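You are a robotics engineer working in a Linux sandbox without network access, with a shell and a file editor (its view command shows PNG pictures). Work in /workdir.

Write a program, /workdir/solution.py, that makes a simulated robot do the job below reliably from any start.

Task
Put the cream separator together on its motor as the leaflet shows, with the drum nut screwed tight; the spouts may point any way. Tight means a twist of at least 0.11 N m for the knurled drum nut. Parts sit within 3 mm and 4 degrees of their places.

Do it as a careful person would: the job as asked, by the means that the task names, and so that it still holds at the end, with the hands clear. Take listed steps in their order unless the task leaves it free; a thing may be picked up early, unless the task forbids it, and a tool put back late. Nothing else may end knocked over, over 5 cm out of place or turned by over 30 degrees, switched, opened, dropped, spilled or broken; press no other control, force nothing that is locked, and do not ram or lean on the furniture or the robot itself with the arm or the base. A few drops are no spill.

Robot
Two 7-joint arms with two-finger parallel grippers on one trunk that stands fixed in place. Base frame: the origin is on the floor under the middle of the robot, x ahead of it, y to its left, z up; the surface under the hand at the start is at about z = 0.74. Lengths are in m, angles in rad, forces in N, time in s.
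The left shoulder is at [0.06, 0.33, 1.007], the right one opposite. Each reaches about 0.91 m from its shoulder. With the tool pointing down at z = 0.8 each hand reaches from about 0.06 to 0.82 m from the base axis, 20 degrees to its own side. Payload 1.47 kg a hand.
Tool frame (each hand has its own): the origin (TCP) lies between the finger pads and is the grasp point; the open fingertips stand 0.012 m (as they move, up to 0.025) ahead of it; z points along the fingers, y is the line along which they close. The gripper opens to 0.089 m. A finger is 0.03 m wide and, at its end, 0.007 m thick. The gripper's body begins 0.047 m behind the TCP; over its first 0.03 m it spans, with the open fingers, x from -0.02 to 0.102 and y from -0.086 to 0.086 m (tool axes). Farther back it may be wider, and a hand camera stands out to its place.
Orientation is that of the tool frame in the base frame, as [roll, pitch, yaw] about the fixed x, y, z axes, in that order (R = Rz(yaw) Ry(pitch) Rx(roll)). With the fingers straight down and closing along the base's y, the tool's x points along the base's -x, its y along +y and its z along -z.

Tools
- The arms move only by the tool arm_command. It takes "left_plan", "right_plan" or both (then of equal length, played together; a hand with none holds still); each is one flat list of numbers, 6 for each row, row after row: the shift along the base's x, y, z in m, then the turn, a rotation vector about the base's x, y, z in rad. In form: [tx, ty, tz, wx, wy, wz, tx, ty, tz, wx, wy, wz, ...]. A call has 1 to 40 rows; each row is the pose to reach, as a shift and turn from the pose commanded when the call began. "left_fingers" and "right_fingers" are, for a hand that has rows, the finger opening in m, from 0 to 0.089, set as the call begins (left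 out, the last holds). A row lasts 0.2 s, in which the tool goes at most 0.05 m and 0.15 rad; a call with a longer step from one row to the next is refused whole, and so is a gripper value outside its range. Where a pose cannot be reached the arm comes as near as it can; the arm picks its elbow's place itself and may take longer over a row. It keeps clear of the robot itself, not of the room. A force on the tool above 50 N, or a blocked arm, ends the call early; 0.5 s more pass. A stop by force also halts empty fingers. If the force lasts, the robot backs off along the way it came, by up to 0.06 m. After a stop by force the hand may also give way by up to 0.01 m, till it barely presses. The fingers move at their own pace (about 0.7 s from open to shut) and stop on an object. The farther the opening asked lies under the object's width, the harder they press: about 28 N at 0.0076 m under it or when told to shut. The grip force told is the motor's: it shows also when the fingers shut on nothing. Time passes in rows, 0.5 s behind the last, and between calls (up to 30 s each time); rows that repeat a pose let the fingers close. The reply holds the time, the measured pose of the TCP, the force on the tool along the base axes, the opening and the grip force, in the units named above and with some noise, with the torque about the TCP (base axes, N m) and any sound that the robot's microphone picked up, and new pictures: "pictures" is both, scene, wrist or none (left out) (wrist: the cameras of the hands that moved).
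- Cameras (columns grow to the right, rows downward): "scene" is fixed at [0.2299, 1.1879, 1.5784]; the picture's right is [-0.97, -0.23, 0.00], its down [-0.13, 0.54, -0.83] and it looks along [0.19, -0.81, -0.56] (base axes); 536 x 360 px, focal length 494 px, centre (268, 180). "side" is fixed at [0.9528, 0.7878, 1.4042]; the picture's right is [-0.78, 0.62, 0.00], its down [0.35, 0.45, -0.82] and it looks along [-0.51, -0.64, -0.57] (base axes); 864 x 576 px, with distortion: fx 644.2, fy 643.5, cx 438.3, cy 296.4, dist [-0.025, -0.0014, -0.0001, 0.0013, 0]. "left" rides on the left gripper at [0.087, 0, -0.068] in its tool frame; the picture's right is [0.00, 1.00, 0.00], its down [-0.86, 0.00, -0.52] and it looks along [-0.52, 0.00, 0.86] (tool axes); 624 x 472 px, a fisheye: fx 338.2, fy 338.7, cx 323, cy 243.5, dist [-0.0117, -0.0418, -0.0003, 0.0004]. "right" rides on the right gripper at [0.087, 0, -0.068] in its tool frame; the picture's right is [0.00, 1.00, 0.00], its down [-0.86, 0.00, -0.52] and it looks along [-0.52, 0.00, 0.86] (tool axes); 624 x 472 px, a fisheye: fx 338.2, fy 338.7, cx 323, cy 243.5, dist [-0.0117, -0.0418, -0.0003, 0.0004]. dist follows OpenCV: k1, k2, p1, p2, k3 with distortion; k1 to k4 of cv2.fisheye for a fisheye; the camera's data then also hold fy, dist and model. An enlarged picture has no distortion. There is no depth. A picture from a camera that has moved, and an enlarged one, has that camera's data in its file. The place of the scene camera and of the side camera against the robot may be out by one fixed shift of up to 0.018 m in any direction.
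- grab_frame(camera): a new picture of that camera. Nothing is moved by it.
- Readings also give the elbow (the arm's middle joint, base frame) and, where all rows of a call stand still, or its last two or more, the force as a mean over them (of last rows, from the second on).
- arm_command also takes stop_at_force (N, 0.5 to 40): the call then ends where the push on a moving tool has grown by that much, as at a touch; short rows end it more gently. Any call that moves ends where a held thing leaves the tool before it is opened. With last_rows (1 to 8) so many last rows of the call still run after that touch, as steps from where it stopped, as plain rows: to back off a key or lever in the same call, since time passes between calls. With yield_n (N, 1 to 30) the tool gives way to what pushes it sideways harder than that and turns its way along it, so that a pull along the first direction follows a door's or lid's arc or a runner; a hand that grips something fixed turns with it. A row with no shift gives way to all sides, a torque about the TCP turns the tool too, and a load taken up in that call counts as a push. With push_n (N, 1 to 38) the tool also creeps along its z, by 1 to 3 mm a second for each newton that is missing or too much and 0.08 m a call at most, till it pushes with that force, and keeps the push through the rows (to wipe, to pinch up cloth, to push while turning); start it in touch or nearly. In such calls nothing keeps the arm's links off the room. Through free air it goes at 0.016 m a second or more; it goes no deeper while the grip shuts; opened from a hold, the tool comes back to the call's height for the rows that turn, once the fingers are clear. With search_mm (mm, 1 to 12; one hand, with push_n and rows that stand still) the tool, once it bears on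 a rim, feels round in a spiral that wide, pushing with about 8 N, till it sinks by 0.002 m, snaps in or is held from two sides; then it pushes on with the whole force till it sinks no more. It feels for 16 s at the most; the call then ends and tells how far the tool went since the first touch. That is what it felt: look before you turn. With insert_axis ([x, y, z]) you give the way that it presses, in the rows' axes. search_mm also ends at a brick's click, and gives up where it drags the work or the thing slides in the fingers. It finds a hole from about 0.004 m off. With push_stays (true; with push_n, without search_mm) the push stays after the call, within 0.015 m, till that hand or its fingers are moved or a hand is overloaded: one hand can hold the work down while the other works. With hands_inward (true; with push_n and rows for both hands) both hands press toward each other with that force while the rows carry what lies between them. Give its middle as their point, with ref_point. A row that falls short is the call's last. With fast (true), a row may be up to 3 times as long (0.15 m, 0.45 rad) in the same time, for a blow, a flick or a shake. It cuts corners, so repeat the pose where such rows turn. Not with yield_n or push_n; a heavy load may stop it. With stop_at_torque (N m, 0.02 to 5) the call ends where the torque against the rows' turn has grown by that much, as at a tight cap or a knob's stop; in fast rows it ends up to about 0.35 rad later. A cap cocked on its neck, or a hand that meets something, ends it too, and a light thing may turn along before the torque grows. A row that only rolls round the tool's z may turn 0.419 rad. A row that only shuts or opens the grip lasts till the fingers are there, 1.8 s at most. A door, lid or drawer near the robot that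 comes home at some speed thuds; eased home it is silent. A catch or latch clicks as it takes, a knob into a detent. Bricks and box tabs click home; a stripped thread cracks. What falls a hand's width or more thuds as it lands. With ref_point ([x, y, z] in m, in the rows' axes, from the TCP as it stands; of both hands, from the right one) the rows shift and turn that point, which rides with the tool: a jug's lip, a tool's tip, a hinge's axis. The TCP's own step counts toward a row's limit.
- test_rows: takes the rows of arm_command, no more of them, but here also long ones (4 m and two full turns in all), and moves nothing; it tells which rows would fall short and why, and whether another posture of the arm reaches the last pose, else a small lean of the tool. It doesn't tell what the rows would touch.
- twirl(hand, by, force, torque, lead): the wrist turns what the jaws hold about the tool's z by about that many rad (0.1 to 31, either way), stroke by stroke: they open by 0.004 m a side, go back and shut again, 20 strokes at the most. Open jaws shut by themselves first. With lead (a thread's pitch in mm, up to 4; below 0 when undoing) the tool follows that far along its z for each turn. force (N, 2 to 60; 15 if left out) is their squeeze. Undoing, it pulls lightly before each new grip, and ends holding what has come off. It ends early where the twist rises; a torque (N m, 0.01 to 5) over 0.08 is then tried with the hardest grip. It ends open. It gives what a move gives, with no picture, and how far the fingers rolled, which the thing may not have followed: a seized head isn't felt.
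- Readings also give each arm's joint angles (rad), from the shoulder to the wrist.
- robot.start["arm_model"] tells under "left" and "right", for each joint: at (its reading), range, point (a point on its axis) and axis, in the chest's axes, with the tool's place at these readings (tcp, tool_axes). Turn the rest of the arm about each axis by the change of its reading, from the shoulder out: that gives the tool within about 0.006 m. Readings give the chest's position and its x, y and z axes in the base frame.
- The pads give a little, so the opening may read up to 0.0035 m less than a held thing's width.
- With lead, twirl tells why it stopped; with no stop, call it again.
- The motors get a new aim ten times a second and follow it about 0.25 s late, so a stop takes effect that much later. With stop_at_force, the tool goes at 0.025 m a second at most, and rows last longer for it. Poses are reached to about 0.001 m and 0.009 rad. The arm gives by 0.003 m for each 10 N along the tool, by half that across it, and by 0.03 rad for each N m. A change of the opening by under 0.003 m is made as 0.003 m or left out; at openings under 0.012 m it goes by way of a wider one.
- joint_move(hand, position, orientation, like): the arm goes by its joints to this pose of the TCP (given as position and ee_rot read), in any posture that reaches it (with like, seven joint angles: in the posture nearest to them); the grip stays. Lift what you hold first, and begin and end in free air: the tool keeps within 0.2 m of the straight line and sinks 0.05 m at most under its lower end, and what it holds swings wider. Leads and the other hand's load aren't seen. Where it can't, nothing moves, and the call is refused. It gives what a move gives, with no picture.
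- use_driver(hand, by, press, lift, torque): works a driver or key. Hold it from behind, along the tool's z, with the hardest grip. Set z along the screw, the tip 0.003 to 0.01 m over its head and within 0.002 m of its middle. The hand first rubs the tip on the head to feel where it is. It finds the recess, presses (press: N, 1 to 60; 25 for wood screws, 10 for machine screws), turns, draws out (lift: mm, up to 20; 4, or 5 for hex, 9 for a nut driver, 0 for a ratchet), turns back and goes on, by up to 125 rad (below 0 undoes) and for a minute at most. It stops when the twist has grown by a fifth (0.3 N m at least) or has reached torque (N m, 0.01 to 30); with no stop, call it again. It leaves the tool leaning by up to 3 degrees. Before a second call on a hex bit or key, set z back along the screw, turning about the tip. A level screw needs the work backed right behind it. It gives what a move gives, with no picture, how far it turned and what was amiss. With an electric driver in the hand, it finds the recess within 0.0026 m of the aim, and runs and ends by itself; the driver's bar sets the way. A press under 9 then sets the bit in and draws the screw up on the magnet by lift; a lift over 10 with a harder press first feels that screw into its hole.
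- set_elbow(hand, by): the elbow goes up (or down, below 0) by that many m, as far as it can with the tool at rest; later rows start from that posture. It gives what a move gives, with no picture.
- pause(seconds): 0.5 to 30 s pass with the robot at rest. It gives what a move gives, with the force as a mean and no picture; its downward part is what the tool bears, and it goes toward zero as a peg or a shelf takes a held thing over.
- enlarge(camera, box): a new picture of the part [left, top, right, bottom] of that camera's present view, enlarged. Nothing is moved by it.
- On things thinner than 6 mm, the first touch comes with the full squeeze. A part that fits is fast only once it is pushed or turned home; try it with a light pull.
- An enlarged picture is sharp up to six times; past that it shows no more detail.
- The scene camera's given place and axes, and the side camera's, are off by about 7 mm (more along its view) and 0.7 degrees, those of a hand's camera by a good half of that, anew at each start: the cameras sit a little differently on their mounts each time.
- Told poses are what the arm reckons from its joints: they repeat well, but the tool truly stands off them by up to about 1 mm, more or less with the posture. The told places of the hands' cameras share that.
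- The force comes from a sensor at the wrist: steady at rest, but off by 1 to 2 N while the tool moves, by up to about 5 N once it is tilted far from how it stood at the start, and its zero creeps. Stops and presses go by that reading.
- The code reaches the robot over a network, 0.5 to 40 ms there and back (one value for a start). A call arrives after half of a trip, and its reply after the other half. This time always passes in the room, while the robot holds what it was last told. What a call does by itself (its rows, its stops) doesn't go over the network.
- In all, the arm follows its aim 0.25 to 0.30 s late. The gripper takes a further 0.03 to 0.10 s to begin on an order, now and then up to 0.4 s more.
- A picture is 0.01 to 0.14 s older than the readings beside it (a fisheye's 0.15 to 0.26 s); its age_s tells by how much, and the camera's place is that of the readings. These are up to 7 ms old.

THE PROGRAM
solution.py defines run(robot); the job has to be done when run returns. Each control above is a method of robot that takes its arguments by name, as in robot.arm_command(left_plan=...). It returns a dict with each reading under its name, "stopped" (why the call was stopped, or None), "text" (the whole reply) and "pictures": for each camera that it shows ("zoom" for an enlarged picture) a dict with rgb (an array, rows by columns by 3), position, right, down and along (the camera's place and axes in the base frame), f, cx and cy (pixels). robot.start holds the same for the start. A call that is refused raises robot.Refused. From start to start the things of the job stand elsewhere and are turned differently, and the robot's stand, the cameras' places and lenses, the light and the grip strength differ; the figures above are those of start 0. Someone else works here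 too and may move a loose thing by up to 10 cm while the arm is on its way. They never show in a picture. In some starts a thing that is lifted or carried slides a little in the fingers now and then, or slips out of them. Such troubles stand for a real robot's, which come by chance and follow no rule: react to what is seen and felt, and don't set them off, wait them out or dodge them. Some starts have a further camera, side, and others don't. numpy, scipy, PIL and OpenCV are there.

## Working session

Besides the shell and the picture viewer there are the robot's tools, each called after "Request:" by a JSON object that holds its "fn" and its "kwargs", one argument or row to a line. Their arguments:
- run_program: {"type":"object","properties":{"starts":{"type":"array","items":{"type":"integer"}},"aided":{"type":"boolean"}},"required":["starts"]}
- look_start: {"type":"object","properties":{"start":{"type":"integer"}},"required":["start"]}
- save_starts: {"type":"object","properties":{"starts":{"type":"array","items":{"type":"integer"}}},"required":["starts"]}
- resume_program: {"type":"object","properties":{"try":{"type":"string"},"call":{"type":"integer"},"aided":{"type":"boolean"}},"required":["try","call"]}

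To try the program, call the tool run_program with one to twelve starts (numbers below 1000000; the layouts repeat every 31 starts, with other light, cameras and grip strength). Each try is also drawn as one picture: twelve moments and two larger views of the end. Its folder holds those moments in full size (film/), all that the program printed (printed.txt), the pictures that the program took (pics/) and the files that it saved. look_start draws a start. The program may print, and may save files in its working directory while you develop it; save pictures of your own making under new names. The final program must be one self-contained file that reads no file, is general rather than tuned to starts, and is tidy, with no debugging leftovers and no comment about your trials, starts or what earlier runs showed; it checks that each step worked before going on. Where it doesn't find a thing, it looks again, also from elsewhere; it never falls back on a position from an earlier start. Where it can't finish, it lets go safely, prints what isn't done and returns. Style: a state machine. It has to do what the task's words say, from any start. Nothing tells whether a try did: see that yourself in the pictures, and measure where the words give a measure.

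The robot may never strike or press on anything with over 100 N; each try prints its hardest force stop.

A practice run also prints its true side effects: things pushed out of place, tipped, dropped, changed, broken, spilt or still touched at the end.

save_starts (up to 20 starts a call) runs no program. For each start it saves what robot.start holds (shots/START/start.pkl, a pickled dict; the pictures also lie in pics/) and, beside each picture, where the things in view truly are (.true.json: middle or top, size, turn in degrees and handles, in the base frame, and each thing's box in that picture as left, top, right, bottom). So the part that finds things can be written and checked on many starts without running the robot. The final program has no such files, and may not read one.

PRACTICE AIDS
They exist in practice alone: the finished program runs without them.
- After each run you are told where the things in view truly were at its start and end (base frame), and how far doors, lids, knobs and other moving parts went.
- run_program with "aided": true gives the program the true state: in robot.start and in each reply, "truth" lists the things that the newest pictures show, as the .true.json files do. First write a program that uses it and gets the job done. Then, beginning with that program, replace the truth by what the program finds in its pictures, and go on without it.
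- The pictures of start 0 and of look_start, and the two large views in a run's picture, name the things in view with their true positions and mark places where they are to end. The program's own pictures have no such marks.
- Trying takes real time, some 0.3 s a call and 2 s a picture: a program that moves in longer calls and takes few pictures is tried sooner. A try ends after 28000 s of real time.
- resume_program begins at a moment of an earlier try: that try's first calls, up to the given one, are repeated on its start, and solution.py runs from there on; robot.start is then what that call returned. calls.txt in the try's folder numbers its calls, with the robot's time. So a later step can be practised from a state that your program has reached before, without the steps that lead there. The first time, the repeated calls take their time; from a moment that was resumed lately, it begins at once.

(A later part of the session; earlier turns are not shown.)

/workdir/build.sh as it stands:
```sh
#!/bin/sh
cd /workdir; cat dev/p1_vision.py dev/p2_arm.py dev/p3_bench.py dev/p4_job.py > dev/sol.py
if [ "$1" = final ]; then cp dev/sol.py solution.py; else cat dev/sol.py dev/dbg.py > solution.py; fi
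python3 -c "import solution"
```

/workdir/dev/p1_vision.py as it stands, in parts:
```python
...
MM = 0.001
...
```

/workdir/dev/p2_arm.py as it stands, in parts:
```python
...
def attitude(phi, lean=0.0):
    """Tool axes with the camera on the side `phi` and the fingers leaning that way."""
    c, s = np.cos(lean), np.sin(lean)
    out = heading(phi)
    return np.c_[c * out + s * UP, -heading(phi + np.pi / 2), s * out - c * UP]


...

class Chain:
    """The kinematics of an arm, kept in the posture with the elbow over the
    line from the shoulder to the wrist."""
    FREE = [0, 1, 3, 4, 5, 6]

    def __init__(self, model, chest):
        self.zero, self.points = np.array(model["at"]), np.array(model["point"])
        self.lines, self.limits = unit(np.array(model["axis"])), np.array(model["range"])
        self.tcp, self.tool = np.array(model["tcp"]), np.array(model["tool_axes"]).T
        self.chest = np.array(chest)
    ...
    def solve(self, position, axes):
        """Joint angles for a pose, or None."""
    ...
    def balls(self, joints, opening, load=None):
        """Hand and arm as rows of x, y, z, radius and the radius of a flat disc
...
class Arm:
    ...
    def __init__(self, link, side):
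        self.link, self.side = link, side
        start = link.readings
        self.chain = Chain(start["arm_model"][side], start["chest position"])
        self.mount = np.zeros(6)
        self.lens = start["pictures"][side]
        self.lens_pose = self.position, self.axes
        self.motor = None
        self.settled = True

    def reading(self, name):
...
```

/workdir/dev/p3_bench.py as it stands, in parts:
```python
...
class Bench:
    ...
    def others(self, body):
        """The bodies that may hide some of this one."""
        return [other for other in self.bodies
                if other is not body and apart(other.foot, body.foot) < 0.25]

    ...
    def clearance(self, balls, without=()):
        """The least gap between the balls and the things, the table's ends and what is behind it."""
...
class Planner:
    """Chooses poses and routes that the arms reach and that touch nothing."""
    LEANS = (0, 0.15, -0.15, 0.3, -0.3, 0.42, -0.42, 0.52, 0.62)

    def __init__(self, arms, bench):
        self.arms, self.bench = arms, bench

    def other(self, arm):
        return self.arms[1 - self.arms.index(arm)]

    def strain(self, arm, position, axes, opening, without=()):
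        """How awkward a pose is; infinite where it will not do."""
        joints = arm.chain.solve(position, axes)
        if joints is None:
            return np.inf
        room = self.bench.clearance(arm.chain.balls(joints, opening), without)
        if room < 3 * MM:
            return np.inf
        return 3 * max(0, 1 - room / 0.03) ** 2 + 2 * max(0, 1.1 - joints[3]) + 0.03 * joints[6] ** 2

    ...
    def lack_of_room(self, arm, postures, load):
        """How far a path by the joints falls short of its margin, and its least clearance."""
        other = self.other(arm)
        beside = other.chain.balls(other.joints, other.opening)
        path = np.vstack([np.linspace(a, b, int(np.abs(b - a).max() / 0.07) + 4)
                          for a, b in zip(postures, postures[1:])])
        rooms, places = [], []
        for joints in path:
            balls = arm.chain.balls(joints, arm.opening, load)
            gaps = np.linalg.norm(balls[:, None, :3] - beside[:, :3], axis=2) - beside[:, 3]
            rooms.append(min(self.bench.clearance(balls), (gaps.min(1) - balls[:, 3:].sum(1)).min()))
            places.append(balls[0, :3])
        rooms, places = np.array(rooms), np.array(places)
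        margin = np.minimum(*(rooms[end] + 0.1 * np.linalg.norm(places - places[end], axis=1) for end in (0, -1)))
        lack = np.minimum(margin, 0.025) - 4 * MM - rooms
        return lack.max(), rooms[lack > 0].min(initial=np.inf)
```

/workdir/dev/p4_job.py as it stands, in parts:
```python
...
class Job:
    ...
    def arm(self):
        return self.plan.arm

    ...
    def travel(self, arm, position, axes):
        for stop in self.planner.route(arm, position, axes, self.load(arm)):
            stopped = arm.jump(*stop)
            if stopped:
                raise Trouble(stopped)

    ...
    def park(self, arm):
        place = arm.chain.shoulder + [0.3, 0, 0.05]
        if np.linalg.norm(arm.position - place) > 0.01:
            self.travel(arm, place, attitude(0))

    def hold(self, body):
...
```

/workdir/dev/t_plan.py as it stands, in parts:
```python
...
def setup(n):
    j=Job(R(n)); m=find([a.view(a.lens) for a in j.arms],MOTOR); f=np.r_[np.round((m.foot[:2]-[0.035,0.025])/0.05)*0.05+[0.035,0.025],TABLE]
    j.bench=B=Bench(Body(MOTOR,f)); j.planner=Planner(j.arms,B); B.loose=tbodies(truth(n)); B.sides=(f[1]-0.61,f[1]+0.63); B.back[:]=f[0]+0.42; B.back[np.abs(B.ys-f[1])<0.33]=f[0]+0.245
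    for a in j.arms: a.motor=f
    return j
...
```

```bash
cd /workdir && head -c 22000 runs/012_start0/printed.txt
```

```text
== find_motor drum base call 0 t 0 cpu 0
== calibrate drum base call 0 t 0 cpu 1
   left [0.43 1.17 4.83 0.55 0.63 5.39] [583.08  24.66 740.  ]
   right [-1.99  0.36  6.51 -4.11  0.77 -8.59] [585.76  25.49 740.  ]
== survey drum base call 34 t 51 cpu 5
   milk hopper [ 641.4 -349.8  740.1] tilt 0.0 sc 0.78 true [ 639. -350.] foot 740 tilt 0 yaw -85.0
   cream spout [ 499.1 -160.   740. ] tilt 0.0 sc 0.80 pipe 159 true [ 497.9 -160.8] foot 740 tilt 0 yaw 159.0
   float chamber [ 443.8 -343.5  740.1] tilt 0.0 sc 0.78 true [ 441. -344.] foot 740 tilt 0 yaw -83.0
   skim milk spout [560.9 448.3 740. ] tilt 0.0 sc 0.82 pipe 9 true [561.  449.2] foot 740 tilt 0 yaw 10.0
   drum base [728.8 -25.9 740. ] tilt 0.0 sc 0.77 true [727. -27.] foot 740 tilt 0 yaw -53.0
   drum hood [705.  203.9 740. ] tilt 0.0 sc 0.82 true [706. 204.] foot 740 tilt 0 yaw 34.0
   drum cone [400.9 467.9 740. ] tilt 0.0 sc 0.85 true [401. 467.] foot 740 tilt 0 yaw 80.0
   drum cone [459.1 110.6 740. ] tilt 0.0 sc 0.79 true [461. 111.] foot 740 tilt 0 yaw 16.0
   drum cone [446.2 264.8 740. ] tilt 0.0 sc 0.75 true [448. 264.] foot 740 tilt 0 yaw -35.0
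   float [ 777.9 -243.5  740. ] tilt 0.0 sc 0.79 true [ 775. -245.] foot 740 tilt 0 yaw -176.0
   drum nut [541.9 170.5 740. ] tilt 0.0 sc 0.78 true [544. 170.] foot 740 tilt 0 yaw 122.0
   hopper plug [ 611.7 -177.6  740. ] tilt 0.0 sc 0.72 true [ 609. -179.] foot 740 tilt 0 yaw -76.0
   round block [ 687.2 -128.3  740. ] tilt 0.0 sc 0.81 true [ 685. -130.] foot 740 tilt 0 yaw -90.0
   sides [-0.62  0.62] back [0.15 0.15 0.42 0.42 0.26 0.26 0.26 0.26 0.27 0.42 0.42 0.42 0.42 0.15]
== approach drum base call 46 t 62 cpu 21
   plan right lean 0.3 side 0 phi 0.4 0.6
   found drum base [728.4 -26.6 740. ] tilt 0.0 sc 0.00 true [727. -27.] foot 740 tilt 0 yaw -53.0
== seat drum base call 59 t 94 cpu 22
   held drum base [586.3  24.3 849.8] tilt 0.4 sc 0.00 slid(tool) [-0.5   1.48  0.1 ] open 17.6 true [586.  24.] foot 850 tilt 0 yaw -44.0
   let go at drum base [586.3  25.1 803.8] tilt 0.4 sc 0.00 seat 804
   seen drum base [586.   25.3 803.6] tilt 0.1 sc 0.72 err [ 0.21 -0.24 -0.6 ] true [585.  25.] foot 804 tilt 0 yaw -44.0
== approach drum cone call 68 t 107 cpu 23
   plan right lean 0 side 0 phi 2.3 0.6
   found drum cone [461.9 111.  740.3] tilt 0.0 sc 0.00 true [461. 111.] foot 740 tilt 0 yaw 16.0
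grip: the fingers missed the drum cone
== recover drum cone call 78 t 120 cpu 23
== survey drum cone call 80 t 122 cpu 23
   milk hopper [ 641.9 -350.2  740.1] tilt 0.0 sc 0.80 true [ 639. -350.] foot 740 tilt 0 yaw -85.0
   cream spout [ 499.2 -160.   740. ] tilt 0.0 sc 0.80 pipe 159 true [ 497.9 -160.8] foot 740 tilt 0 yaw 159.0
   float chamber [ 443.8 -343.5  740.1] tilt 0.0 sc 0.80 true [ 441. -344.] foot 740 tilt 0 yaw -83.0
   skim milk spout [560.8 448.3 740. ] tilt 0.0 sc 0.82 pipe 9 true [561.  449.2] foot 740 tilt 0 yaw 10.0
   drum hood [704.9 204.2 740. ] tilt 0.0 sc 0.82 true [706. 204.] foot 740 tilt 0 yaw 34.0
   drum cone [400.7 468.2 740. ] tilt 0.0 sc 0.86 true [401. 467.] foot 740 tilt 0 yaw 80.0
   drum cone [389.2  98.6 740. ] tilt 0.0 sc 0.77 true [392.  98.] foot 740 tilt 0 yaw 14.0
   drum cone [445.9 264.8 740. ] tilt 0.0 sc 0.74 true [448. 264.] foot 740 tilt 0 yaw -35.0
   float [ 777.6 -244.   740. ] tilt 0.0 sc 0.78 true [ 775. -245.] foot 740 tilt 0 yaw -176.0
   drum nut [541.6 170.5 740. ] tilt 0.0 sc 0.80 true [544. 170.] foot 740 tilt 0 yaw 122.0
   hopper plug [ 611.5 -177.9  740. ] tilt 0.0 sc 0.75 true [ 609. -179.] foot 740 tilt 0 yaw -76.0
   round block [ 687.  -128.8  740. ] tilt 0.0 sc 0.81 true [ 685. -130.] foot 740 tilt 0 yaw -90.0
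   sides [-0.62  0.62] back [0.15 0.15 0.42 0.42 0.26 0.26 0.26 0.26 0.27 0.42 0.42 0.42 0.42 0.15]
== approach drum cone call 92 t 134 cpu 39
   plan left lean 0 side 0 phi -0.6 -0.5
   found drum cone [389.6  97.8 739.9] tilt 0.0 sc 0.00 true [392.  98.] foot 740 tilt 0 yaw 14.0
== seat drum cone call 104 t 164 cpu 39
   held drum cone [583.6  23.4 897.9] tilt 0.3 sc 0.00 slid(tool) [ 0.62  0.99 -0.66] open 26.0 true [585.  24.] foot 897 tilt 0 yaw 19.0
   let go at drum cone [583.6  24.7 814.4] tilt 0.4 sc 0.00 seat 814
   seen drum cone [583.   24.7 814.1] tilt 0.3 sc 0.81 err [-0.1   0.02  0.11] true [585.  25.] foot 814 tilt 0 yaw 18.0
== approach drum cone call 113 t 180 cpu 40
   plan left lean 0 side 0 phi -0.2 -0.5
   found drum cone [446.1 264.  740. ] tilt 0.0 sc 0.00 true [448. 264.] foot 740 tilt 0 yaw -35.0
== seat drum cone call 126 t 196 cpu 40
   held drum cone [583.6  24.3 897.7] tilt 0.1 sc 0.00 slid(tool) [ 0.28 -0.42 -0.13] open 25.6 true [585.  25.] foot 897 tilt 0 yaw -56.0
   let go at drum cone [584.1  24.9 824.4] tilt 0.5 sc 0.00 seat 824
   seen drum cone [583.6  25.  824.1] tilt 0.2 sc 0.76 err [0.48 0.31 0.05] true [585.  25.] foot 814 tilt 0 yaw 18.0
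== approach drum cone call 135 t 212 cpu 41
   plan left lean 0 side 0 phi 0.4 -0.5
   found drum cone [400.2 466.9 739.7] tilt 0.0 sc 0.00 true [401. 467.] foot 740 tilt 0 yaw 80.0
== seat drum cone call 148 t 229 cpu 41
   held drum cone [583.6  25.7 898.3] tilt 0.2 sc 0.00 slid(tool) [ 0.28 -0.02 -0.38] open 26.0 true [585.  26.] foot 898 tilt 0 yaw 28.0
   let go at drum cone [583.5  24.7 834.7] tilt 0.1 sc 0.00 seat 834
   seen drum cone [583.   24.6 834.3] tilt 0.2 sc 0.80 err [-0.07 -0.05  0.3 ] true [585.  26.] foot 824 tilt 0 yaw -56.0
== approach drum hood call 157 t 245 cpu 42
   plan left lean 0 side 0 phi -0.2 -0.5
   found drum hood [704.7 203.4 739.9] tilt 0.0 sc 0.00 true [706. 204.] foot 740 tilt 0 yaw 34.0
== seat drum hood call 171 t 261 cpu 42
   held drum hood [583.2  24.8 897.4] tilt 0.4 sc 0.00 slid(tool) [ 0.35 -0.16  0.03] open 30.4 true [585.  25.] foot 898 tilt 0 yaw 15.0
   let go at drum hood [583.9  24.4 811.6] tilt 0.2 sc 0.00 seat 812
   seen drum hood [583.1  24.6 811.5] tilt 0.2 sc 0.85 err [ 0.04 -0.02 -0.5 ] true [585.  25.] foot 812 tilt 0 yaw 14.0
== approach drum nut call 180 t 275 cpu 43
   plan left lean 0 side 0 phi 1.8 -0.5
   found drum nut [542.8 169.7 740.1] tilt 0.0 sc 0.00 true [544. 170.] foot 740 tilt 0 yaw 122.0
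== seat drum nut call 192 t 294 cpu 44
   held drum nut [582.1  25.5 897.8] tilt 0.3 sc 0.00 slid(tool) [-1.83 -0.67  0.78] open 32.0 true [584.  26.] foot 898 tilt 0 yaw -10.0
   let go at drum nut [583.2  24.6 878.7] tilt 0.2 sc 0.00 seat 879
== tighten drum nut call 199 t 301 cpu 44
   [218 twirl ['fingers rolled: 12.008', 'strokes: 5']]
   [220 twirl ['fingers rolled: 12.008', 'strokes: 5']]
   [222 twirl stopped: the twist at the wrist rose to the torque asked for]
   [222 twirl ['fingers rolled: 7.976', 'strokes: 5']]
   seen drum nut [583.7  25.  869.3] tilt 0.8 sc 0.72 err [0.6  0.3  0.26] true [586.  25.] foot 869 tilt 0 yaw -23.0
== approach skim milk spout call 226 t 474 cpu 45
   plan left lean 0 side 1 phi 0.2 -0.5
   found skim milk spout [560.2 448.4 739.3] tilt 0.0 sc 0.00 pipe 9 true [561.  449.2] foot 740 tilt 0 yaw 10.0
== seat skim milk spout call 239 t 496 cpu 46
   held skim milk spout [582.3  25.  900.2] tilt 0.6 sc 0.00 pipe -34 slid(tool) [-0.84  0.02 -0.08] open 5.2 true [583.6  25.8] foot 900 tilt 0 yaw -32.0
   let go at skim milk spout [583.1  24.8 826. ] tilt 0.0 sc 0.00 pipe -34 seat 826
   seen skim milk spout [583.   25.4 825.5] tilt 0.2 sc 0.80 err [-0.03  0.79 -0.46] true [584.6  25.8] foot 826 tilt 0 yaw -32.0
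== approach cream spout call 248 t 508 cpu 47
   plan right lean 0 side 1 phi 0.4 0.6
   found cream spout [ 498.3 -160.8  739.7] tilt 0.0 sc 0.00 pipe 159 true [ 497.9 -160.8] foot 740 tilt 0 yaw 159.0
== seat cream spout call 262 t 528 cpu 48
   held cream spout [585.6  24.5 899.9] tilt 0.2 sc 0.00 pipe 172 slid(tool) [-0.76  1.38  0.44] open 5.2 true [586.3  24.6] foot 900 tilt 0 yaw 172.0
   let go at cream spout [586.   26.2 851.9] tilt 0.2 sc 0.00 pipe 172 seat 852
   seen cream spout [586.   26.1 851.8] tilt 0.1 sc 0.77 err [ 0.28  0.63 -0.16] true [586.3  26.6] foot 852 tilt 0 yaw 172.0
== approach float chamber call 271 t 538 cpu 48
   plan right lean 0 side 0 phi -0.0 0.6
   found float chamber [ 442.3 -344.1  739.8] tilt 0.0 sc 0.00 true [ 441. -344.] foot 740 tilt 0 yaw -83.0
== seat float chamber call 282 t 556 cpu 49
   held float chamber [586.3  23.6 901.6] tilt 0.4 sc 0.00 slid(tool) [-0.81  1.2  -0.43] open 72.4 true [586.  23.] foot 901 tilt 0 yaw -46.0
   let go at float chamber [586.3  26.  878.2] tilt 0.3 sc 0.00 seat 878
   seen float chamber [586.5  26.3 878.1] tilt 0.3 sc 0.64 err [0.73 0.76 0.13] true [586.  26.] foot 878 tilt 0 yaw -46.0
== approach float call 291 t 566 cpu 50
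   plan right lean 0.15 side 0 phi 0.4 0.6
   found float [ 776.  -245.3  739.9] tilt 0.0 sc 0.00 true [ 775. -245.] foot 740 tilt 0 yaw -176.0
== seat float call 305 t 588 cpu 50
   held float [586.4  25.1 929.9] tilt 0.2 sc 0.00 slid(tool) [-0.28  0.78  0.05] open 56.8 true [586.  25.] foot 930 tilt 0 yaw -165.0
   let go at float [586.7  25.6 907.9] tilt 0.3 sc 0.00 seat 888
   seen float [585.7  26.4 887.9] tilt 0.1 sc 0.87 err [-0.05  0.87 -0.09] true [585.  26.] foot 888 tilt 0 yaw -165.0
== approach milk hopper call 314 t 597 cpu 51
   plan right lean 0 side 0 phi -0.0 0.6
   found milk hopper [ 640.  -349.6  739.7] tilt 0.0 sc 0.00 true [ 639. -350.] foot 740 tilt 0 yaw -85.0
== seat milk hopper call 327 t 615 cpu 52
   held milk hopper [586.6  23.3 930.3] tilt 0.2 sc 0.00 slid(tool) [-1.15  0.73  0.  ] open 21.6 true [586.  23.] foot 930 tilt 0 yaw -49.0
   let go at milk hopper [586.5  26.6 906. ] tilt 0.3 sc 0.00 seat 906
   seen milk hopper [586.1  27.  906.1] tilt 0.2 sc 0.82 err [0.32 1.54 0.09] true [586.  27.] foot 906 tilt 0 yaw -49.0
== approach hopper plug call 336 t 626 cpu 52
   plan right lean 0.15 side 0 phi 0.3 0.6
   found hopper plug [ 609.7 -178.9  739.1] tilt 0.0 sc 0.00 true [ 609. -179.] foot 740 tilt 0 yaw -76.0
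== seat hopper plug call 349 t 643 cpu 53
   held hopper plug [585.8  25.7 983.1] tilt 1.5 sc 0.00 slid(tool) [-0.41 -0.04 -0.38] open 22.0 true [586.  25.] foot 983 tilt 1 yaw -57.0
   let go at hopper plug [586.2  26.3 927.8] tilt 0.2 sc 0.00 seat 917
== press hopper plug call 356 t 654 cpu 53
   seen hopper plug [581.1  22.9 916.3] tilt 0.9 sc 0.86 err [-2.01 -1.8  -0.42] true [583.  23.] foot 916 tilt 1 yaw -57.0
check: the hopper plug does not sit right
== recover hopper plug call 368 t 679 cpu 54
== survey hopper plug call 369 t 680 cpu 54
   hopper plug [343.4 235.8 740. ] tilt 0.0 sc 0.58 true [583.  23.] foot 916 tilt 1 yaw -57.0
   round block [ 687.  -128.1  740. ] tilt 0.0 sc 0.81 true [ 685. -130.] foot 740 tilt 0 yaw -90.0
   sides [-0.62  0.62] back [0.15 0.15 0.42 0.42 0.26 0.26 0.26 0.26 0.27 0.42 0.42 0.42 0.42 0.15]
== approach hopper plug call 381 t 692 cpu 58
   plan left lean -0.15 side 0 phi -0.3 -2.0
approach: something is no longer where it was seen
== recover hopper plug call 386 t 703 cpu 58
== survey hopper plug call 387 t 705 cpu 58
   hopper plug [342.6 235.9 740. ] tilt 0.0 sc 0.58 true [583.  23.] foot 916 tilt 1 yaw -57.0
   round block [ 687.3 -128.5  740. ] tilt 0.0 sc 0.81 true [ 685. -130.] foot 740 tilt 0 yaw -90.0
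   sides [-0.62  0.62] back [0.15 0.15 0.42 0.42 0.26 0.26 0.26 0.26 0.27 0.42 0.42 0.42 0.42 0.15]
== approach hopper plug call 399 t 716 cpu 62
   plan left lean -0.15 side 0 phi -0.3 -2.0
approach: something is no longer where it was seen
== recover hopper plug call 404 t 726 cpu 62
== survey hopper plug call 405 t 728 cpu 62
   hopper plug [342.4 236.  740. ] tilt 0.0 sc 0.56 true [583.  23.] foot 916 tilt 1 yaw -57.0
   round block [ 687.  -128.1  740. ] tilt 0.0 sc 0.80 true [ 685. -130.] foot 740 tilt 0 yaw -90.0
   sides [-0.62  0.62] back [0.15 0.15 0.42 0.42 0.26 0.26 0.26 0.26 0.27 0.42 0.42 0.42 0.42 0.15]
== approach hopper plug call 417 t 739 cpu 66
   plan left lean -0.15 side 0 phi -0.3 -2.0
approach: something is no longer where it was seen
== recover hopper plug call 422 t 748 cpu 66
== survey hopper plug call 423 t 750 cpu 66
   hopper plug [343.7 236.8 740. ] tilt 0.0 sc 0.56 true [583.  23.] foot 916 tilt 1 yaw -57.0
   round block [ 687.4 -128.8  740. ] tilt 0.0 sc 0.81 true [ 685. -130.] foot 740 tilt 0 yaw -90.0
   sides [-0.62  0.62] back [0.15 0.15 0.42 0.42 0.26 0.26 0.26 0.26 0.27 0.42 0.42 0.42 0.42 0.15]
== approach hopper plug call 435 t 762 cpu 70
   plan left lean -0.15 side 0 phi -0.3 -2.0
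approach: something is no longer where it was seen
== recover hopper plug call 440 t 771 cpu 70
== survey hopper plug call 441 t 773 cpu 70
   hopper plug [342.5 236.5 740. ] tilt 0.0 sc 0.60 true [583.  23.] foot 916 tilt 1 yaw -57.0
   round block [ 687.4 -128.4  740. ] tilt 0.0 sc 0.80 true [ 685. -130.] foot 740 tilt 0 yaw -90.0
   sides [-0.62  0.62] back [0.15 0.15 0.42 0.42 0.26 0.26 0.26 0.26 0.27 0.42 0.42 0.42 0.42 0.15]
== approach hopper plug call 453 t 785 cpu 74
   plan left lean -0.15 side 0 phi -0.3 -2.0
approach: something is no longer where it was seen
== recover hopper plug call 458 t 795 cpu 74
== survey hopper plug call 459 t 796 cpu 74
   hopper plug [342.8 236.4 740. ] tilt 0.0 sc 0.56 true [583.  23.] foot 916 tilt 1 yaw -57.0
   round block [ 687.3 -128.3  740. ] tilt 0.0 sc 0.79 true [ 685. -130.] foot 740 tilt 0 yaw -90.0
   sides [-0.62  0.62] back [0.15 0.15 0.42 0.42 0.26 0.26 0.26 0.26 0.27 0.42 0.42 0.42 0.42 0.15]
== approach hopper plug call 471 t 808 cpu 78
   plan left lean -0.15 side 0 phi -0.3 -2.0
approach: something is no longer where it was seen
== recover hopper plug call 476 t 818 cpu 78
== survey hopper plug call 477 t 820 cpu 78
   hopper plug [342.4 236.6 740. ] tilt 0.0 sc 0.62 true [583.  23.] foot 916 tilt 1 yaw -57.0
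   round block [ 687.4 -128.1  740. ] tilt 0.0 sc 0.82 true [ 685. -130.] foot 740 tilt 0 yaw -90.0
   sides [-0.62  0.62] back [0.15 0.15 0.42 0.42 0.26 0.26 0.26 0.26 0.27 0.42 0.42 0.42 0.42 0.15]
== approach hopper plug call 489 t 831 cpu 82
   plan left lean -0.15 side 0 phi -0.3 -2.0
approach: something is no longer where it was seen
== recover hopper plug call 494 t 840 cpu 82
== finish hopper plug call 495 t 841 cpu 82
Not done: hopper plug
END t 842 cpu 82
```

View /workdir/runs/012_start0/film.png

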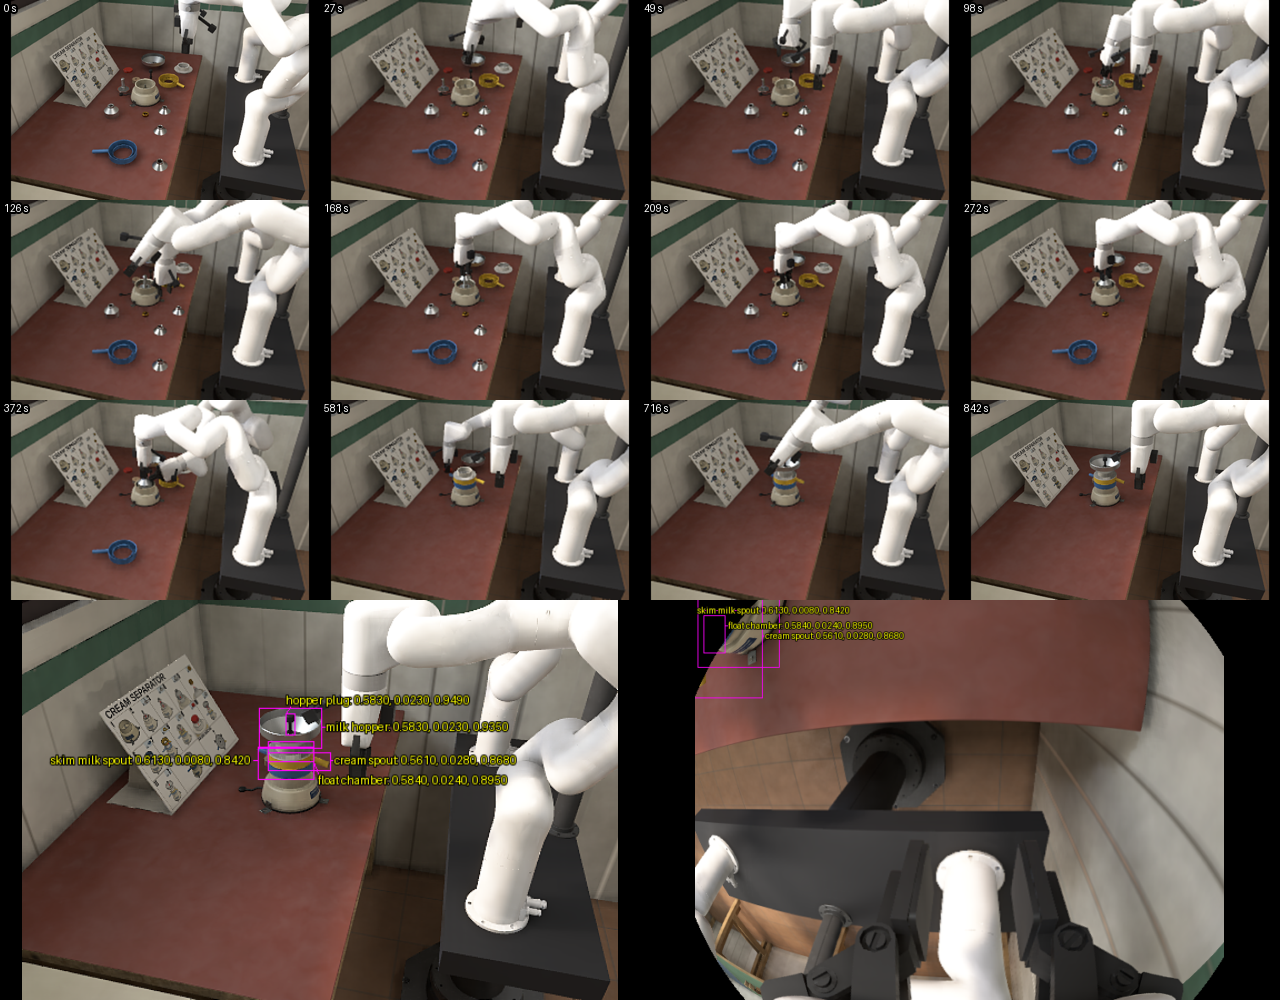

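```bash
cd /workdir && ls -la --time-style=full-iso runs/012_start0 runs/012_start0/pics | head -30; ls -lat --time-style=full-iso runs/012_start0/pics | head -4; ls --time-style=full-iso -la runs/0*/film.png; ls runs/012_start0/pics | wc -l; sed -n 345,372p runs/012_start0/calls.txt | cut -c1-260; df -h /workdir; du -sh runs/*
```

```text
runs/012_start0:
total 47308
drwxr-xr-x  4 agent agent     4096 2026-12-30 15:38:41.896902117 +0000 .
drwxr-xr-x 12 agent agent     4096 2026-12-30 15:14:56.112841980 +0000 ..
-rw-r--r--  1 agent agent    10761 1970-01-01 00:00:00.000000000 +0000 calls.txt
drwxr-xr-x  2 agent agent     4096 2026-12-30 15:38:41.856902115 +0000 film
-rw-r--r--  1 agent agent  1406818 1970-01-01 00:00:00.000000000 +0000 film.png
-rw-r--r--  1 agent agent 46904116 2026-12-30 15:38:21.632901262 +0000 log.pkl
drwxr-xr-x  2 agent agent    12288 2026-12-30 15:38:19.789201518 +0000 pics
-rw-r--r--  1 agent agent    14159 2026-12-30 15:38:21.616998655 +0000 printed.txt
-rw-r--r--  1 agent agent    72150 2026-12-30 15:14:56.117445404 +0000 solution.py

runs/012_start0/pics:
total 48816
drwxr-xr-x 2 agent agent  12288 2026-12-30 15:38:19.789201518 +0000 .
drwxr-xr-x 4 agent agent   4096 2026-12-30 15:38:41.896902117 +0000 ..
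-rw-r--r-- 1 agent agent    275 1970-01-01 00:00:00.000000000 +0000 000_left.json
-rw-r--r-- 1 agent agent 407270 1970-01-01 00:00:00.000000000 +0000 000_left.png
-rw-r--r-- 1 agent agent    273 1970-01-01 00:00:00.000000000 +0000 000_right.json
-rw-r--r-- 1 agent agent 446877 1970-01-01 00:00:00.000000000 +0000 000_right.png
-rw-r--r-- 1 agent agent    198 1970-01-01 00:00:00.000000000 +0000 000_scene.json
-rw-r--r-- 1 agent agent 261764 1970-01-01 00:00:00.000000000 +0000 000_scene.png
-rw-r--r-- 1 agent agent    275 1970-01-01 00:00:00.000000000 +0000 000_side.json
-rw-r--r-- 1 agent agent 596224 1970-01-01 00:00:00.000000000 +0000 000_side.png
-rw-r--r-- 1 agent agent    201 1970-01-01 00:00:00.000000000 +0000 006_zoom.json
-rw-r--r-- 1 agent agent 507508 1970-01-01 00:00:00.000000000 +0000 006_zoom.png
-rw-r--r-- 1 agent agent    200 1970-01-01 00:00:00.000000000 +0000 010_zoom.json
-rw-r--r-- 1 agent agent 503518 1970-01-01 00:00:00.000000000 +0000 010_zoom.png
-rw-r--r-- 1 agent agent    197 1970-01-01 00:00:00.000000000 +0000 013_zoom.json
-rw-r--r-- 1 agent agent 515653 1970-01-01 00:00:00.000000000 +0000 013_zoom.png
total 48816
drwxr-xr-x 4 agent agent   4096 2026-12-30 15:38:41.896902117 +0000 ..
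drwxr-xr-x 2 agent agent  12288 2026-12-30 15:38:19.789201518 +0000 .
-rw-r--r-- 1 agent agent    275 1970-01-01 00:00:00.000000000 +0000 000_left.json
-rw-r--r-- 1 agent agent  925306 1970-01-01 00:00:00.000000000 +0000 runs/003_start0/film.png
-rw-r--r-- 1 agent agent 1506244 1970-01-01 00:00:00.000000000 +0000 runs/004_start0/film.png
-rw-r--r-- 1 agent agent 1483454 1970-01-01 00:00:00.000000000 +0000 runs/005_start0/film.png
-rw-r--r-- 1 agent agent 1496223 1970-01-01 00:00:00.000000000 +0000 runs/006_start0/film.png
-rw-r--r-- 1 agent agent 1450531 1970-01-01 00:00:00.000000000 +0000 runs/007_start0/film.png
-rw-r--r-- 1 agent agent 1417304 1970-01-01 00:00:00.000000000 +0000 runs/008_start0/film.png
-rw-r--r-- 1 agent agent 1473779 1970-01-01 00:00:00.000000000 +0000 runs/009_start0/film.png
-rw-r--r-- 1 agent agent 1403582 1970-01-01 00:00:00.000000000 +0000 runs/010_start0/film.png
-rw-r--r-- 1 agent agent  912934 1970-01-01 00:00:00.000000000 +0000 runs/011_start0/film.png
-rw-r--r-- 1 agent agent 1406818 1970-01-01 00:00:00.000000000 +0000 runs/012_start0/film.png
214
345 636.2 s arm_command
346 637.4 s arm_command
347 639.4 s arm_command
348 640.8 s joint_move
349 642.9 s joint_move
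350 643.9 s pause
351 643.9 s enlarge
352 645.8 s arm_command
353 648.4 s arm_command
354 651.5 s arm_command
355 652.5 s arm_command
356 653.5 s arm_command
357 655.7 s joint_move
358 658.6 s joint_move
359 660.4 s arm_command
360 665.3 s arm_command
361 667.9 s arm_command
362 670.5 s arm_command
363 673.1 s arm_command
364 675.7 s arm_command
365 676.5 s arm_command
366 677.7 s arm_command
367 678.7 s pause
368 678.7 s enlarge
369 680.0 s arm_command
370 682.6 s joint_move
371 683.6 s pause
372 683.7 s grab_frame
Filesystem      Size  Used Avail Use% Mounted on
/dev/vda        252G  2.1G   80G   3% /
11M	runs/003_start0
65M	runs/004_start0
54M	runs/005_start0
84M	runs/006_start0
84M	runs/007_start0
89M	runs/008_start0
11M	runs/009_start0
11M	runs/010_start0
9.2M	runs/011_start0
97M	runs/012_start0
```

```bash
cd /workdir && export OMP_NUM_THREADS=1 && cat > dev/t_dbg.py <<'E'
from t_plan import *
for n in (9,22,21,24,25):
    j=setup(n); f=j.bench.motor.foot; print(n,f)
    print('  ',[(b.shape.name.split()[-1],tuple(((b.foot-f)[:2]*1e3).round().astype(int).tolist())) for b in j.bench.loose])
E
python3 dev/t_dbg.py; python3 dev/t_plan.py 9 22 21 24 25
```

```text
9 [0.485 0.025 0.74 ]
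   [('base', (-150, 55)), ('cone', (-148, 258)), ('cone', (-60, 392)), ('cone', (144, 66)), ('hood', (-30, 203)), ('spout', (91, 353)), ('spout', (-187, -162)), ('chamber', (-142, -464)), ('float', (-19, -150)), ('hopper', (45, -292)), ('plug', (62, 76)), ('nut', (137, 182)), ('block', (100, -155))]
22 [0.485 0.025 0.74 ]
   [('base', (178, -36)), ('cone', (-218, 212)), ('cone', (7, 133)), ('cone', (167, 130)), ('hood', (-93, 143)), ('spout', (-90, 351)), ('spout', (-141, -120)), ('chamber', (-142, -425)), ('float', (25, -108)), ('hopper', (36, -350)), ('plug', (-37, -141)), ('nut', (-174, 37)), ('block', (100, -155))]
21 [0.535 0.075 0.74 ]
   [('base', (-110, 213)), ('cone', (-209, 260)), ('cone', (-65, 321)), ('cone', (-117, 434)), ('hood', (-166, 50)), ('spout', (77, 282)), ('spout', (-98, -202)), ('chamber', (-94, -454)), ('float', (129, 47)), ('hopper', (112, -392)), ('plug', (69, 119)), ('nut', (-22, 413)), ('block', (100, -155))]
24 [0.435 0.075 0.74 ]
   [('base', (-16, 159)), ('cone', (-138, 263)), ('cone', (97, 304)), ('cone', (169, 115)), ('hood', (204, 324)), ('spout', (-41, 476)), ('spout', (-82, -187)), ('chamber', (-63, -441)), ('float', (177, -222)), ('hopper', (146, -380)), ('plug', (198, -2)), ('nut', (-47, 322)), ('block', (100, -155))]
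25 [0.535 0.125 0.74 ]
   [('base', (-82, 114)), ('cone', (-208, 137)), ('cone', (-48, 331)), ('cone', (-101, 235)), ('hood', (114, 146)), ('spout', (139, 369)), ('spout', (-134, -96)), ('chamber', (-153, -402)), ('float', (122, -234)), ('hopper', (81, -429)), ('plug', (194, 57)), ('nut', (-85, 448)), ('block', (100, -155))]
9 [0.485 0.025] base:l0/3 cone:l0/6 cone:r0/2 cone:l0/3 hood:l0/4 nut:l0/3 Ul B24 [ 2.6 -0.4 -1.3] spou:l0/4 spou:r0/3 cham:r-0.15/3 floa:l0/4 hopp:r0/4 **hopper plug Trouble('no plan')** 2s
22 [0.485 0.025] base:r0/3 cone:r0/5(17) cone:l0/4 cone:r0/3 hood:l0/3 nut:l0/3 Ul B24 [ 2.6 -0.4 -1.3] spou:l0/3 spou:r0/3 cham:r-0.15/3 **float Trouble('no plan')** hopp:r0/6 plug:r-0.15/5 Ul 3s
21 [0.535 0.075] base:l0/3 cone:l0/5 **drum cone Trouble('the right arm finds no clear way')** cone:l0/3 hood:l0/3 nut:l0/3 Ul B26 [ 2.4  0.  -1.1] spou:l0/4 spou:r0/3 cham:r0/3 floa:l0/3(12) hopp:r0/4 plug:l-0.3/4 Ul 3s
24 [0.435 0.075] base:l0/4 cone:l0/5 **drum cone Trouble('the right arm finds no clear way')** cone:l0/4 hood:l0/3 nut:l0/3 Ul B24 [ 2.6 -0.4 -1.3] spou:l0/4 spou:r0/3 cham:r-0.15/3 floa:r0/6 hopp:r0/6 plug:l0/3 Ul 2s
25 [0.535 0.125] base:l0/4 **drum cone Trouble('the right arm finds no clear way')** cone:l0/3 cone:l0/4 hood:l0/5 nut:l0/3 Ul B26 [ 2.3 -0.  -1.1] spou:l0/3 spou:l0/4 cham:r0/3 floa:r0/6 hopp:r0/5 plug:l0/3 Ul 2s
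```

```bash
cd /workdir && python3 - <<'E'
import re
p='dev/p3_bench.py'; s=open(p).read()
s=s.replace("LEANS = (0, 0.15, -0.15, 0.3, -0.3, 0.42, -0.42, 0.52, 0.62)","LEANS = (0, 0.15, -0.15, 0.3, -0.3, 0.42, -0.42, 0.52, -0.52, 0.62, -0.62, -0.75)")
s=s.replace('''        self.arms, self.bench = arms, bench

    def other''','''        self.arms, self.bench = arms, bench
        self.parked = {arm: arm.chain.balls(arm.chain.solve(*arm.parking), 0.089) for arm in arms}

    def other''')
s=s.replace('''        room = self.bench.clearance(arm.chain.balls(joints, opening), without)
        if room < 3 * MM:
''','''        balls = arm.chain.balls(joints, opening)
        room = min(self.bench.clearance(balls, without), gap_between(balls, self.parked[self.other(arm)]) - 0.03)
        if room < 3 * MM:
''')
s=s.replace('''            gaps = np.linalg.norm(balls[:, None, :3] - beside[:, :3], axis=2) - beside[:, 3]
            rooms.append(min(self.bench.clearance(balls), (gaps.min(1) - balls[:, 3:].sum(1)).min()))
''','''            rooms.append(min(self.bench.clearance(balls), gap_between(balls, beside)))
''')
open(p,'w').write(s)
p='dev/p2_arm.py'; s=open(p).read()
s=s.replace('''class Chain:
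''','''def gap_between(balls, others):
    gaps = np.linalg.norm(balls[:, None, :3] - others[:, :3], axis=2) - others[:, 3]
    return (gaps.min(1) - balls[:, 3:].sum(1)).min()


class Chain:
''')
s=s.replace('''        self.motor = None
        self.settled = True
''','''        self.parking = self.chain.shoulder + [0.3, 0, 0.05], attitude(0)
        self.motor = None
        self.settled = True
''')
open(p,'w').write(s)
p='dev/p4_job.py'; s=open(p).read()
s=s.replace('''        place = arm.chain.shoulder + [0.3, 0, 0.05]
        if np.linalg.norm(arm.position - place) > 0.01:
            self.travel(arm, place, attitude(0))
''','''        if np.linalg.norm(arm.position - arm.parking[0]) > 0.01:
            self.travel(arm, *arm.parking)
''')
open(p,'w').write(s)
E
./build.sh && export OMP_NUM_THREADS=1 && (python3 dev/t_plan.py $(seq 0 15) > /tmp/a.txt & python3 dev/t_plan.py $(seq 16 30) > /tmp/b.txt; wait; cat /tmp/a.txt /tmp/b.txt | sed 's/B[0-9]* \[[^]]*\]//')
```

```text
0 [0.585 0.025] base:r0.3/4 cone:r0/6 cone:l0/3 cone:l0/3 hood:l0/4 nut:l0/3 Ul  spou:l0/4 spou:r0/4 cham:r0/3 floa:r0.3/6 hopp:r0/6 plug:r0.15/5 Ul 3s
1 [ 0.585 -0.025] base:l0/3 cone:l0/4 cone:l0/3 cone:l0/2 hood:l0/5 nut:l0/2 Ur  spou:l0/6 spou:r0/3 cham:r0/5 floa:r0/6 hopp:r0.3/6(18) plug:l0.15/4 Ur 3s
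2 [ 0.585 -0.025] base:l0.3/4 cone:l0/4 cone:l0/3 cone:l0/3 hood:l0/5 nut:l0/3 Ur  spou:l0/6 spou:r0/3 cham:r0/4 floa:l0/3 hopp:r0/4 plug:r0.3/5 Ur 3s
3 [0.585 0.125] base:l0/4 cone:l0/6(20) cone:l0/4 cone:l0/3 hood:l0/4 nut:l0/3(14) Ul  spou:l0/4 spou:l0/4 cham:r0.15/3 floa:l0.15/3(11) hopp:r0.15/4 plug:l0/3 Ul 4s
4 [0.535 0.075] base:l0/4 cone:l0/6 cone:l-0.15/3 cone:l0/3 hood:l0.15/3 nut:l-0.3/2 Ul  spou:l0/4 spou:r0/3 cham:r0/3 floa:l0/4 hopp:r0/4 plug:r-0.3/6 Ul 3s
5 [ 0.585 -0.025] base:l0/3 cone:l0/5 cone:l0.15/4 cone:l0/3 hood:l0.42/3 nut:l0/2 Ur  spou:l0/4 spou:r0/4 cham:r0/3 floa:r0.15/5 hopp:r0/6 plug:r0.3/5 Ur 3s
6 [0.585 0.025] base:l0/3 cone:l0/6 cone:l0/4 cone:l0/3 hood:l0/5 nut:r0/3 Ul  spou:l0/4 spou:r0/3 cham:r0/4 floa:l0/4 hopp:r0/4 plug:r-0.3/6 Ul 3s
7 [0.585 0.125] base:l0/3 cone:l0/6 cone:l0/4 cone:l0/4 hood:l0.15/3 nut:l0/3 Ul  spou:l0/4 spou:r0/3 cham:r0.15/3 floa:l0/4(14) hopp:r0.15/4 plug:l-0.42/3(18) Ul 3s
8 [0.585 0.125] base:l0/3 cone:l0/6 cone:l0/3 cone:l0/4 hood:l0/5 nut:l0/3 Ul  spou:l0/4 spou:l0/5 cham:r0.15/3 floa:l0/3 hopp:r0.15/4 plug:l0.3/3(11) Ul 4s
9 [0.485 0.025] base:l0/3 cone:l0/6 cone:l-0.15/3 cone:l0/3 hood:l0/4 nut:l0/3 Ul  spou:l0/4 spou:r0/3 cham:r-0.15/3 floa:l0/4 hopp:r0/4 plug:l-0.62/4(4) Ul 3s
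10 [0.585 0.025] base:l0.15/4 cone:l0/6 cone:l0/3 cone:l0/3 hood:l0/3 nut:l0/2 Ul  spou:l0/4 spou:r0/4 cham:r0/3 floa:r0/5 hopp:r0/5 plug:l0/5(20) Ul 2s
11 [ 0.585 -0.075] base:l0/3 cone:r0.3/3 cone:l0/4 cone:l0/3 hood:r0/4 nut:l0/3 Ur  spou:l0/4 spou:r0/4 cham:r0/3 floa:r0/6 hopp:r0/6 plug:r0/6 Ur 3s
12 [0.535 0.025] base:l0/3 cone:l0/6 cone:l0/3 cone:l0/4 hood:r0/4 nut:l0/3 Ul  spou:l0/4 spou:r0/3 cham:r0/3 floa:l0/4 hopp:r0/4 plug:l-0.15/4 Ul 2s
13 [0.535 0.075] base:l0/3 cone:l0/6 cone:l0/4 cone:l0/3 hood:l0/3 nut:r0/3 Ul  spou:l0/4 spou:r0/3 cham:r0/3 floa:l0/3 hopp:r0/4 plug:l-0.15/4 Ul 3s
14 [0.635 0.075] base:l0/4 cone:l0.42/5 cone:l0.15/4 cone:l0/3 hood:l0.52/3 nut:l0/3 Ul  spou:l0.15/4 spou:l0/5 cham:l0.15/4 floa:l0.15/6 hopp:r0.15/4 plug:r-0.42/6(20) Ul 6s
15 [0.585 0.025] base:l0/3 cone:r0/4 cone:l0/4 cone:l0/4 hood:r0.15/4 nut:l0/3 Ul  spou:l0.15/4 spou:r0/4 cham:r0/3 floa:r0/6 hopp:r0/5 plug:l0/3 Ul 3s
16 [0.635 0.075] base:l0/3 cone:l0/5 cone:l0/3 cone:l0/4 hood:l0.3/5 nut:l0/3 Ul  spou:l0/4 spou:r0/3 cham:r0.15/3 floa:l0.15/5 hopp:r0.3/4 plug:l-0.15/4 Ul 4s
17 [ 0.585 -0.075] base:l0/3 cone:l0/6 cone:l0/3 cone:l0/3 hood:r0/5 nut:l0/2 Ur  spou:l0/4 spou:r0/4 cham:r0/4 floa:l0.15/4(11) hopp:r0/4 plug:r-0.3/6 Ur 3s
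18 [0.485 0.125] base:l0/4 cone:l0/6 cone:l0/3 cone:l-0.3/3 hood:l0/5 nut:l0.3/3 Ul  spou:l0/4 spou:r0/3 cham:r-0.15/3 floa:l0/3 hopp:r0/4 plug:l-0.3/4 Ul 3s
19 [0.535 0.025] base:l0/3 cone:r0/4 cone:l0/3 cone:l0/3 hood:l0/5 nut:l0/2 Ul  spou:l0/4 spou:r0/3 cham:r0/3 floa:r0/6 hopp:r0/6 plug:r-0.42/5 Ul 3s
20 [ 0.535 -0.025] base:l0/3 cone:l0/4 cone:l0/4 cone:l0/3 hood:r0/3 nut:r0.15/3(18) Ur  spou:l0/6 spou:r0/4 cham:r0/4 floa:r0/5(13) hopp:r0/6 plug:l0/4 Ur 3s
21 [0.535 0.075] base:l0/3 cone:l0/5 cone:l-0.3/3 cone:l0/3 hood:l0/3 nut:l0/3 Ul  spou:l0/4 spou:r0/3 cham:r0/3 floa:l0/3(12) hopp:r0/4 plug:l-0.3/4 Ul 3s
22 [0.485 0.025] base:r0/3 cone:r0/5(17) cone:l0/4 cone:r0.15/3 hood:l0/3 nut:l0/3 Ul  spou:l0/3 spou:r0/3 cham:r-0.15/3 **float Trouble('no plan')** hopp:r0/6 plug:r-0.15/5 Ul 4s
23 [ 0.535 -0.075] base:r0/3 cone:l0.15/4 cone:l0/3 cone:l-0.15/2 hood:l0/5 nut:l0/3 Ur  spou:l0/6 spou:r0/3 cham:r0/4 floa:r-0.15/6(12) hopp:r0/6 plug:r-0.3/6 Ur 3s
24 [0.435 0.075] base:l0/4 cone:l0/5 cone:l-0.42/3 cone:l0/4 hood:l0/3 nut:l0/3 Ul  spou:l0/4 spou:r0/3 cham:r-0.15/3 floa:r0/6 hopp:r0/6 plug:l0/3 Ul 3s
25 [0.535 0.125] base:l0/4 cone:l-0.3/4 cone:l0/3 cone:l0/4 hood:l0/5 nut:l0/3 Ul  spou:l0/3 spou:l0/4 cham:r0/3 floa:r0/6 hopp:r0/5 plug:l0/3 Ul 2s
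26 [0.585 0.075] base:l0/3 cone:l0/4 cone:l0/4 cone:l0/4 hood:l0/5 nut:l0/3 Ul  spou:l0.15/4 spou:r0/3 cham:r0/3 floa:l0/4 hopp:r0/4 plug:l0/4 Ul 2s
27 [0.535 0.125] base:l0/4 cone:l0/4 cone:l0/3 cone:l0/3 hood:l0/3 nut:l0/3 Ul  spou:l0/4 spou:r0/3 cham:r0/3 floa:r0/6 hopp:r0/5 plug:l0/4 Ul 2s
28 [ 0.585 -0.075] base:l0/3 cone:l0.3/6 cone:r0/4 cone:l0/3 hood:r0/4 nut:l0/3 Ur  spou:l0/6 spou:r0/3 cham:r0/4 floa:r0/5 hopp:r0/6 plug:r0/6 Ur 3s
29 [0.535 0.025] base:l0/3 cone:l0/6 cone:l0/3 cone:l0/3 hood:l0/5 nut:l0/3 Ul  spou:l0/4 spou:r0/3 cham:r0/3 floa:r0.3/5 hopp:r0/6 plug:l0.15/3 Ul 2s
30 [0.535 0.075] base:l0.15/3 cone:r0/4 cone:l0/4 cone:l0/3 hood:l0/4 nut:l0/3 Ul  spou:l0/4 spou:r0/4 cham:r0/3 floa:r0.3/5 hopp:r0/6 plug:l0/4 Ul 3s
```

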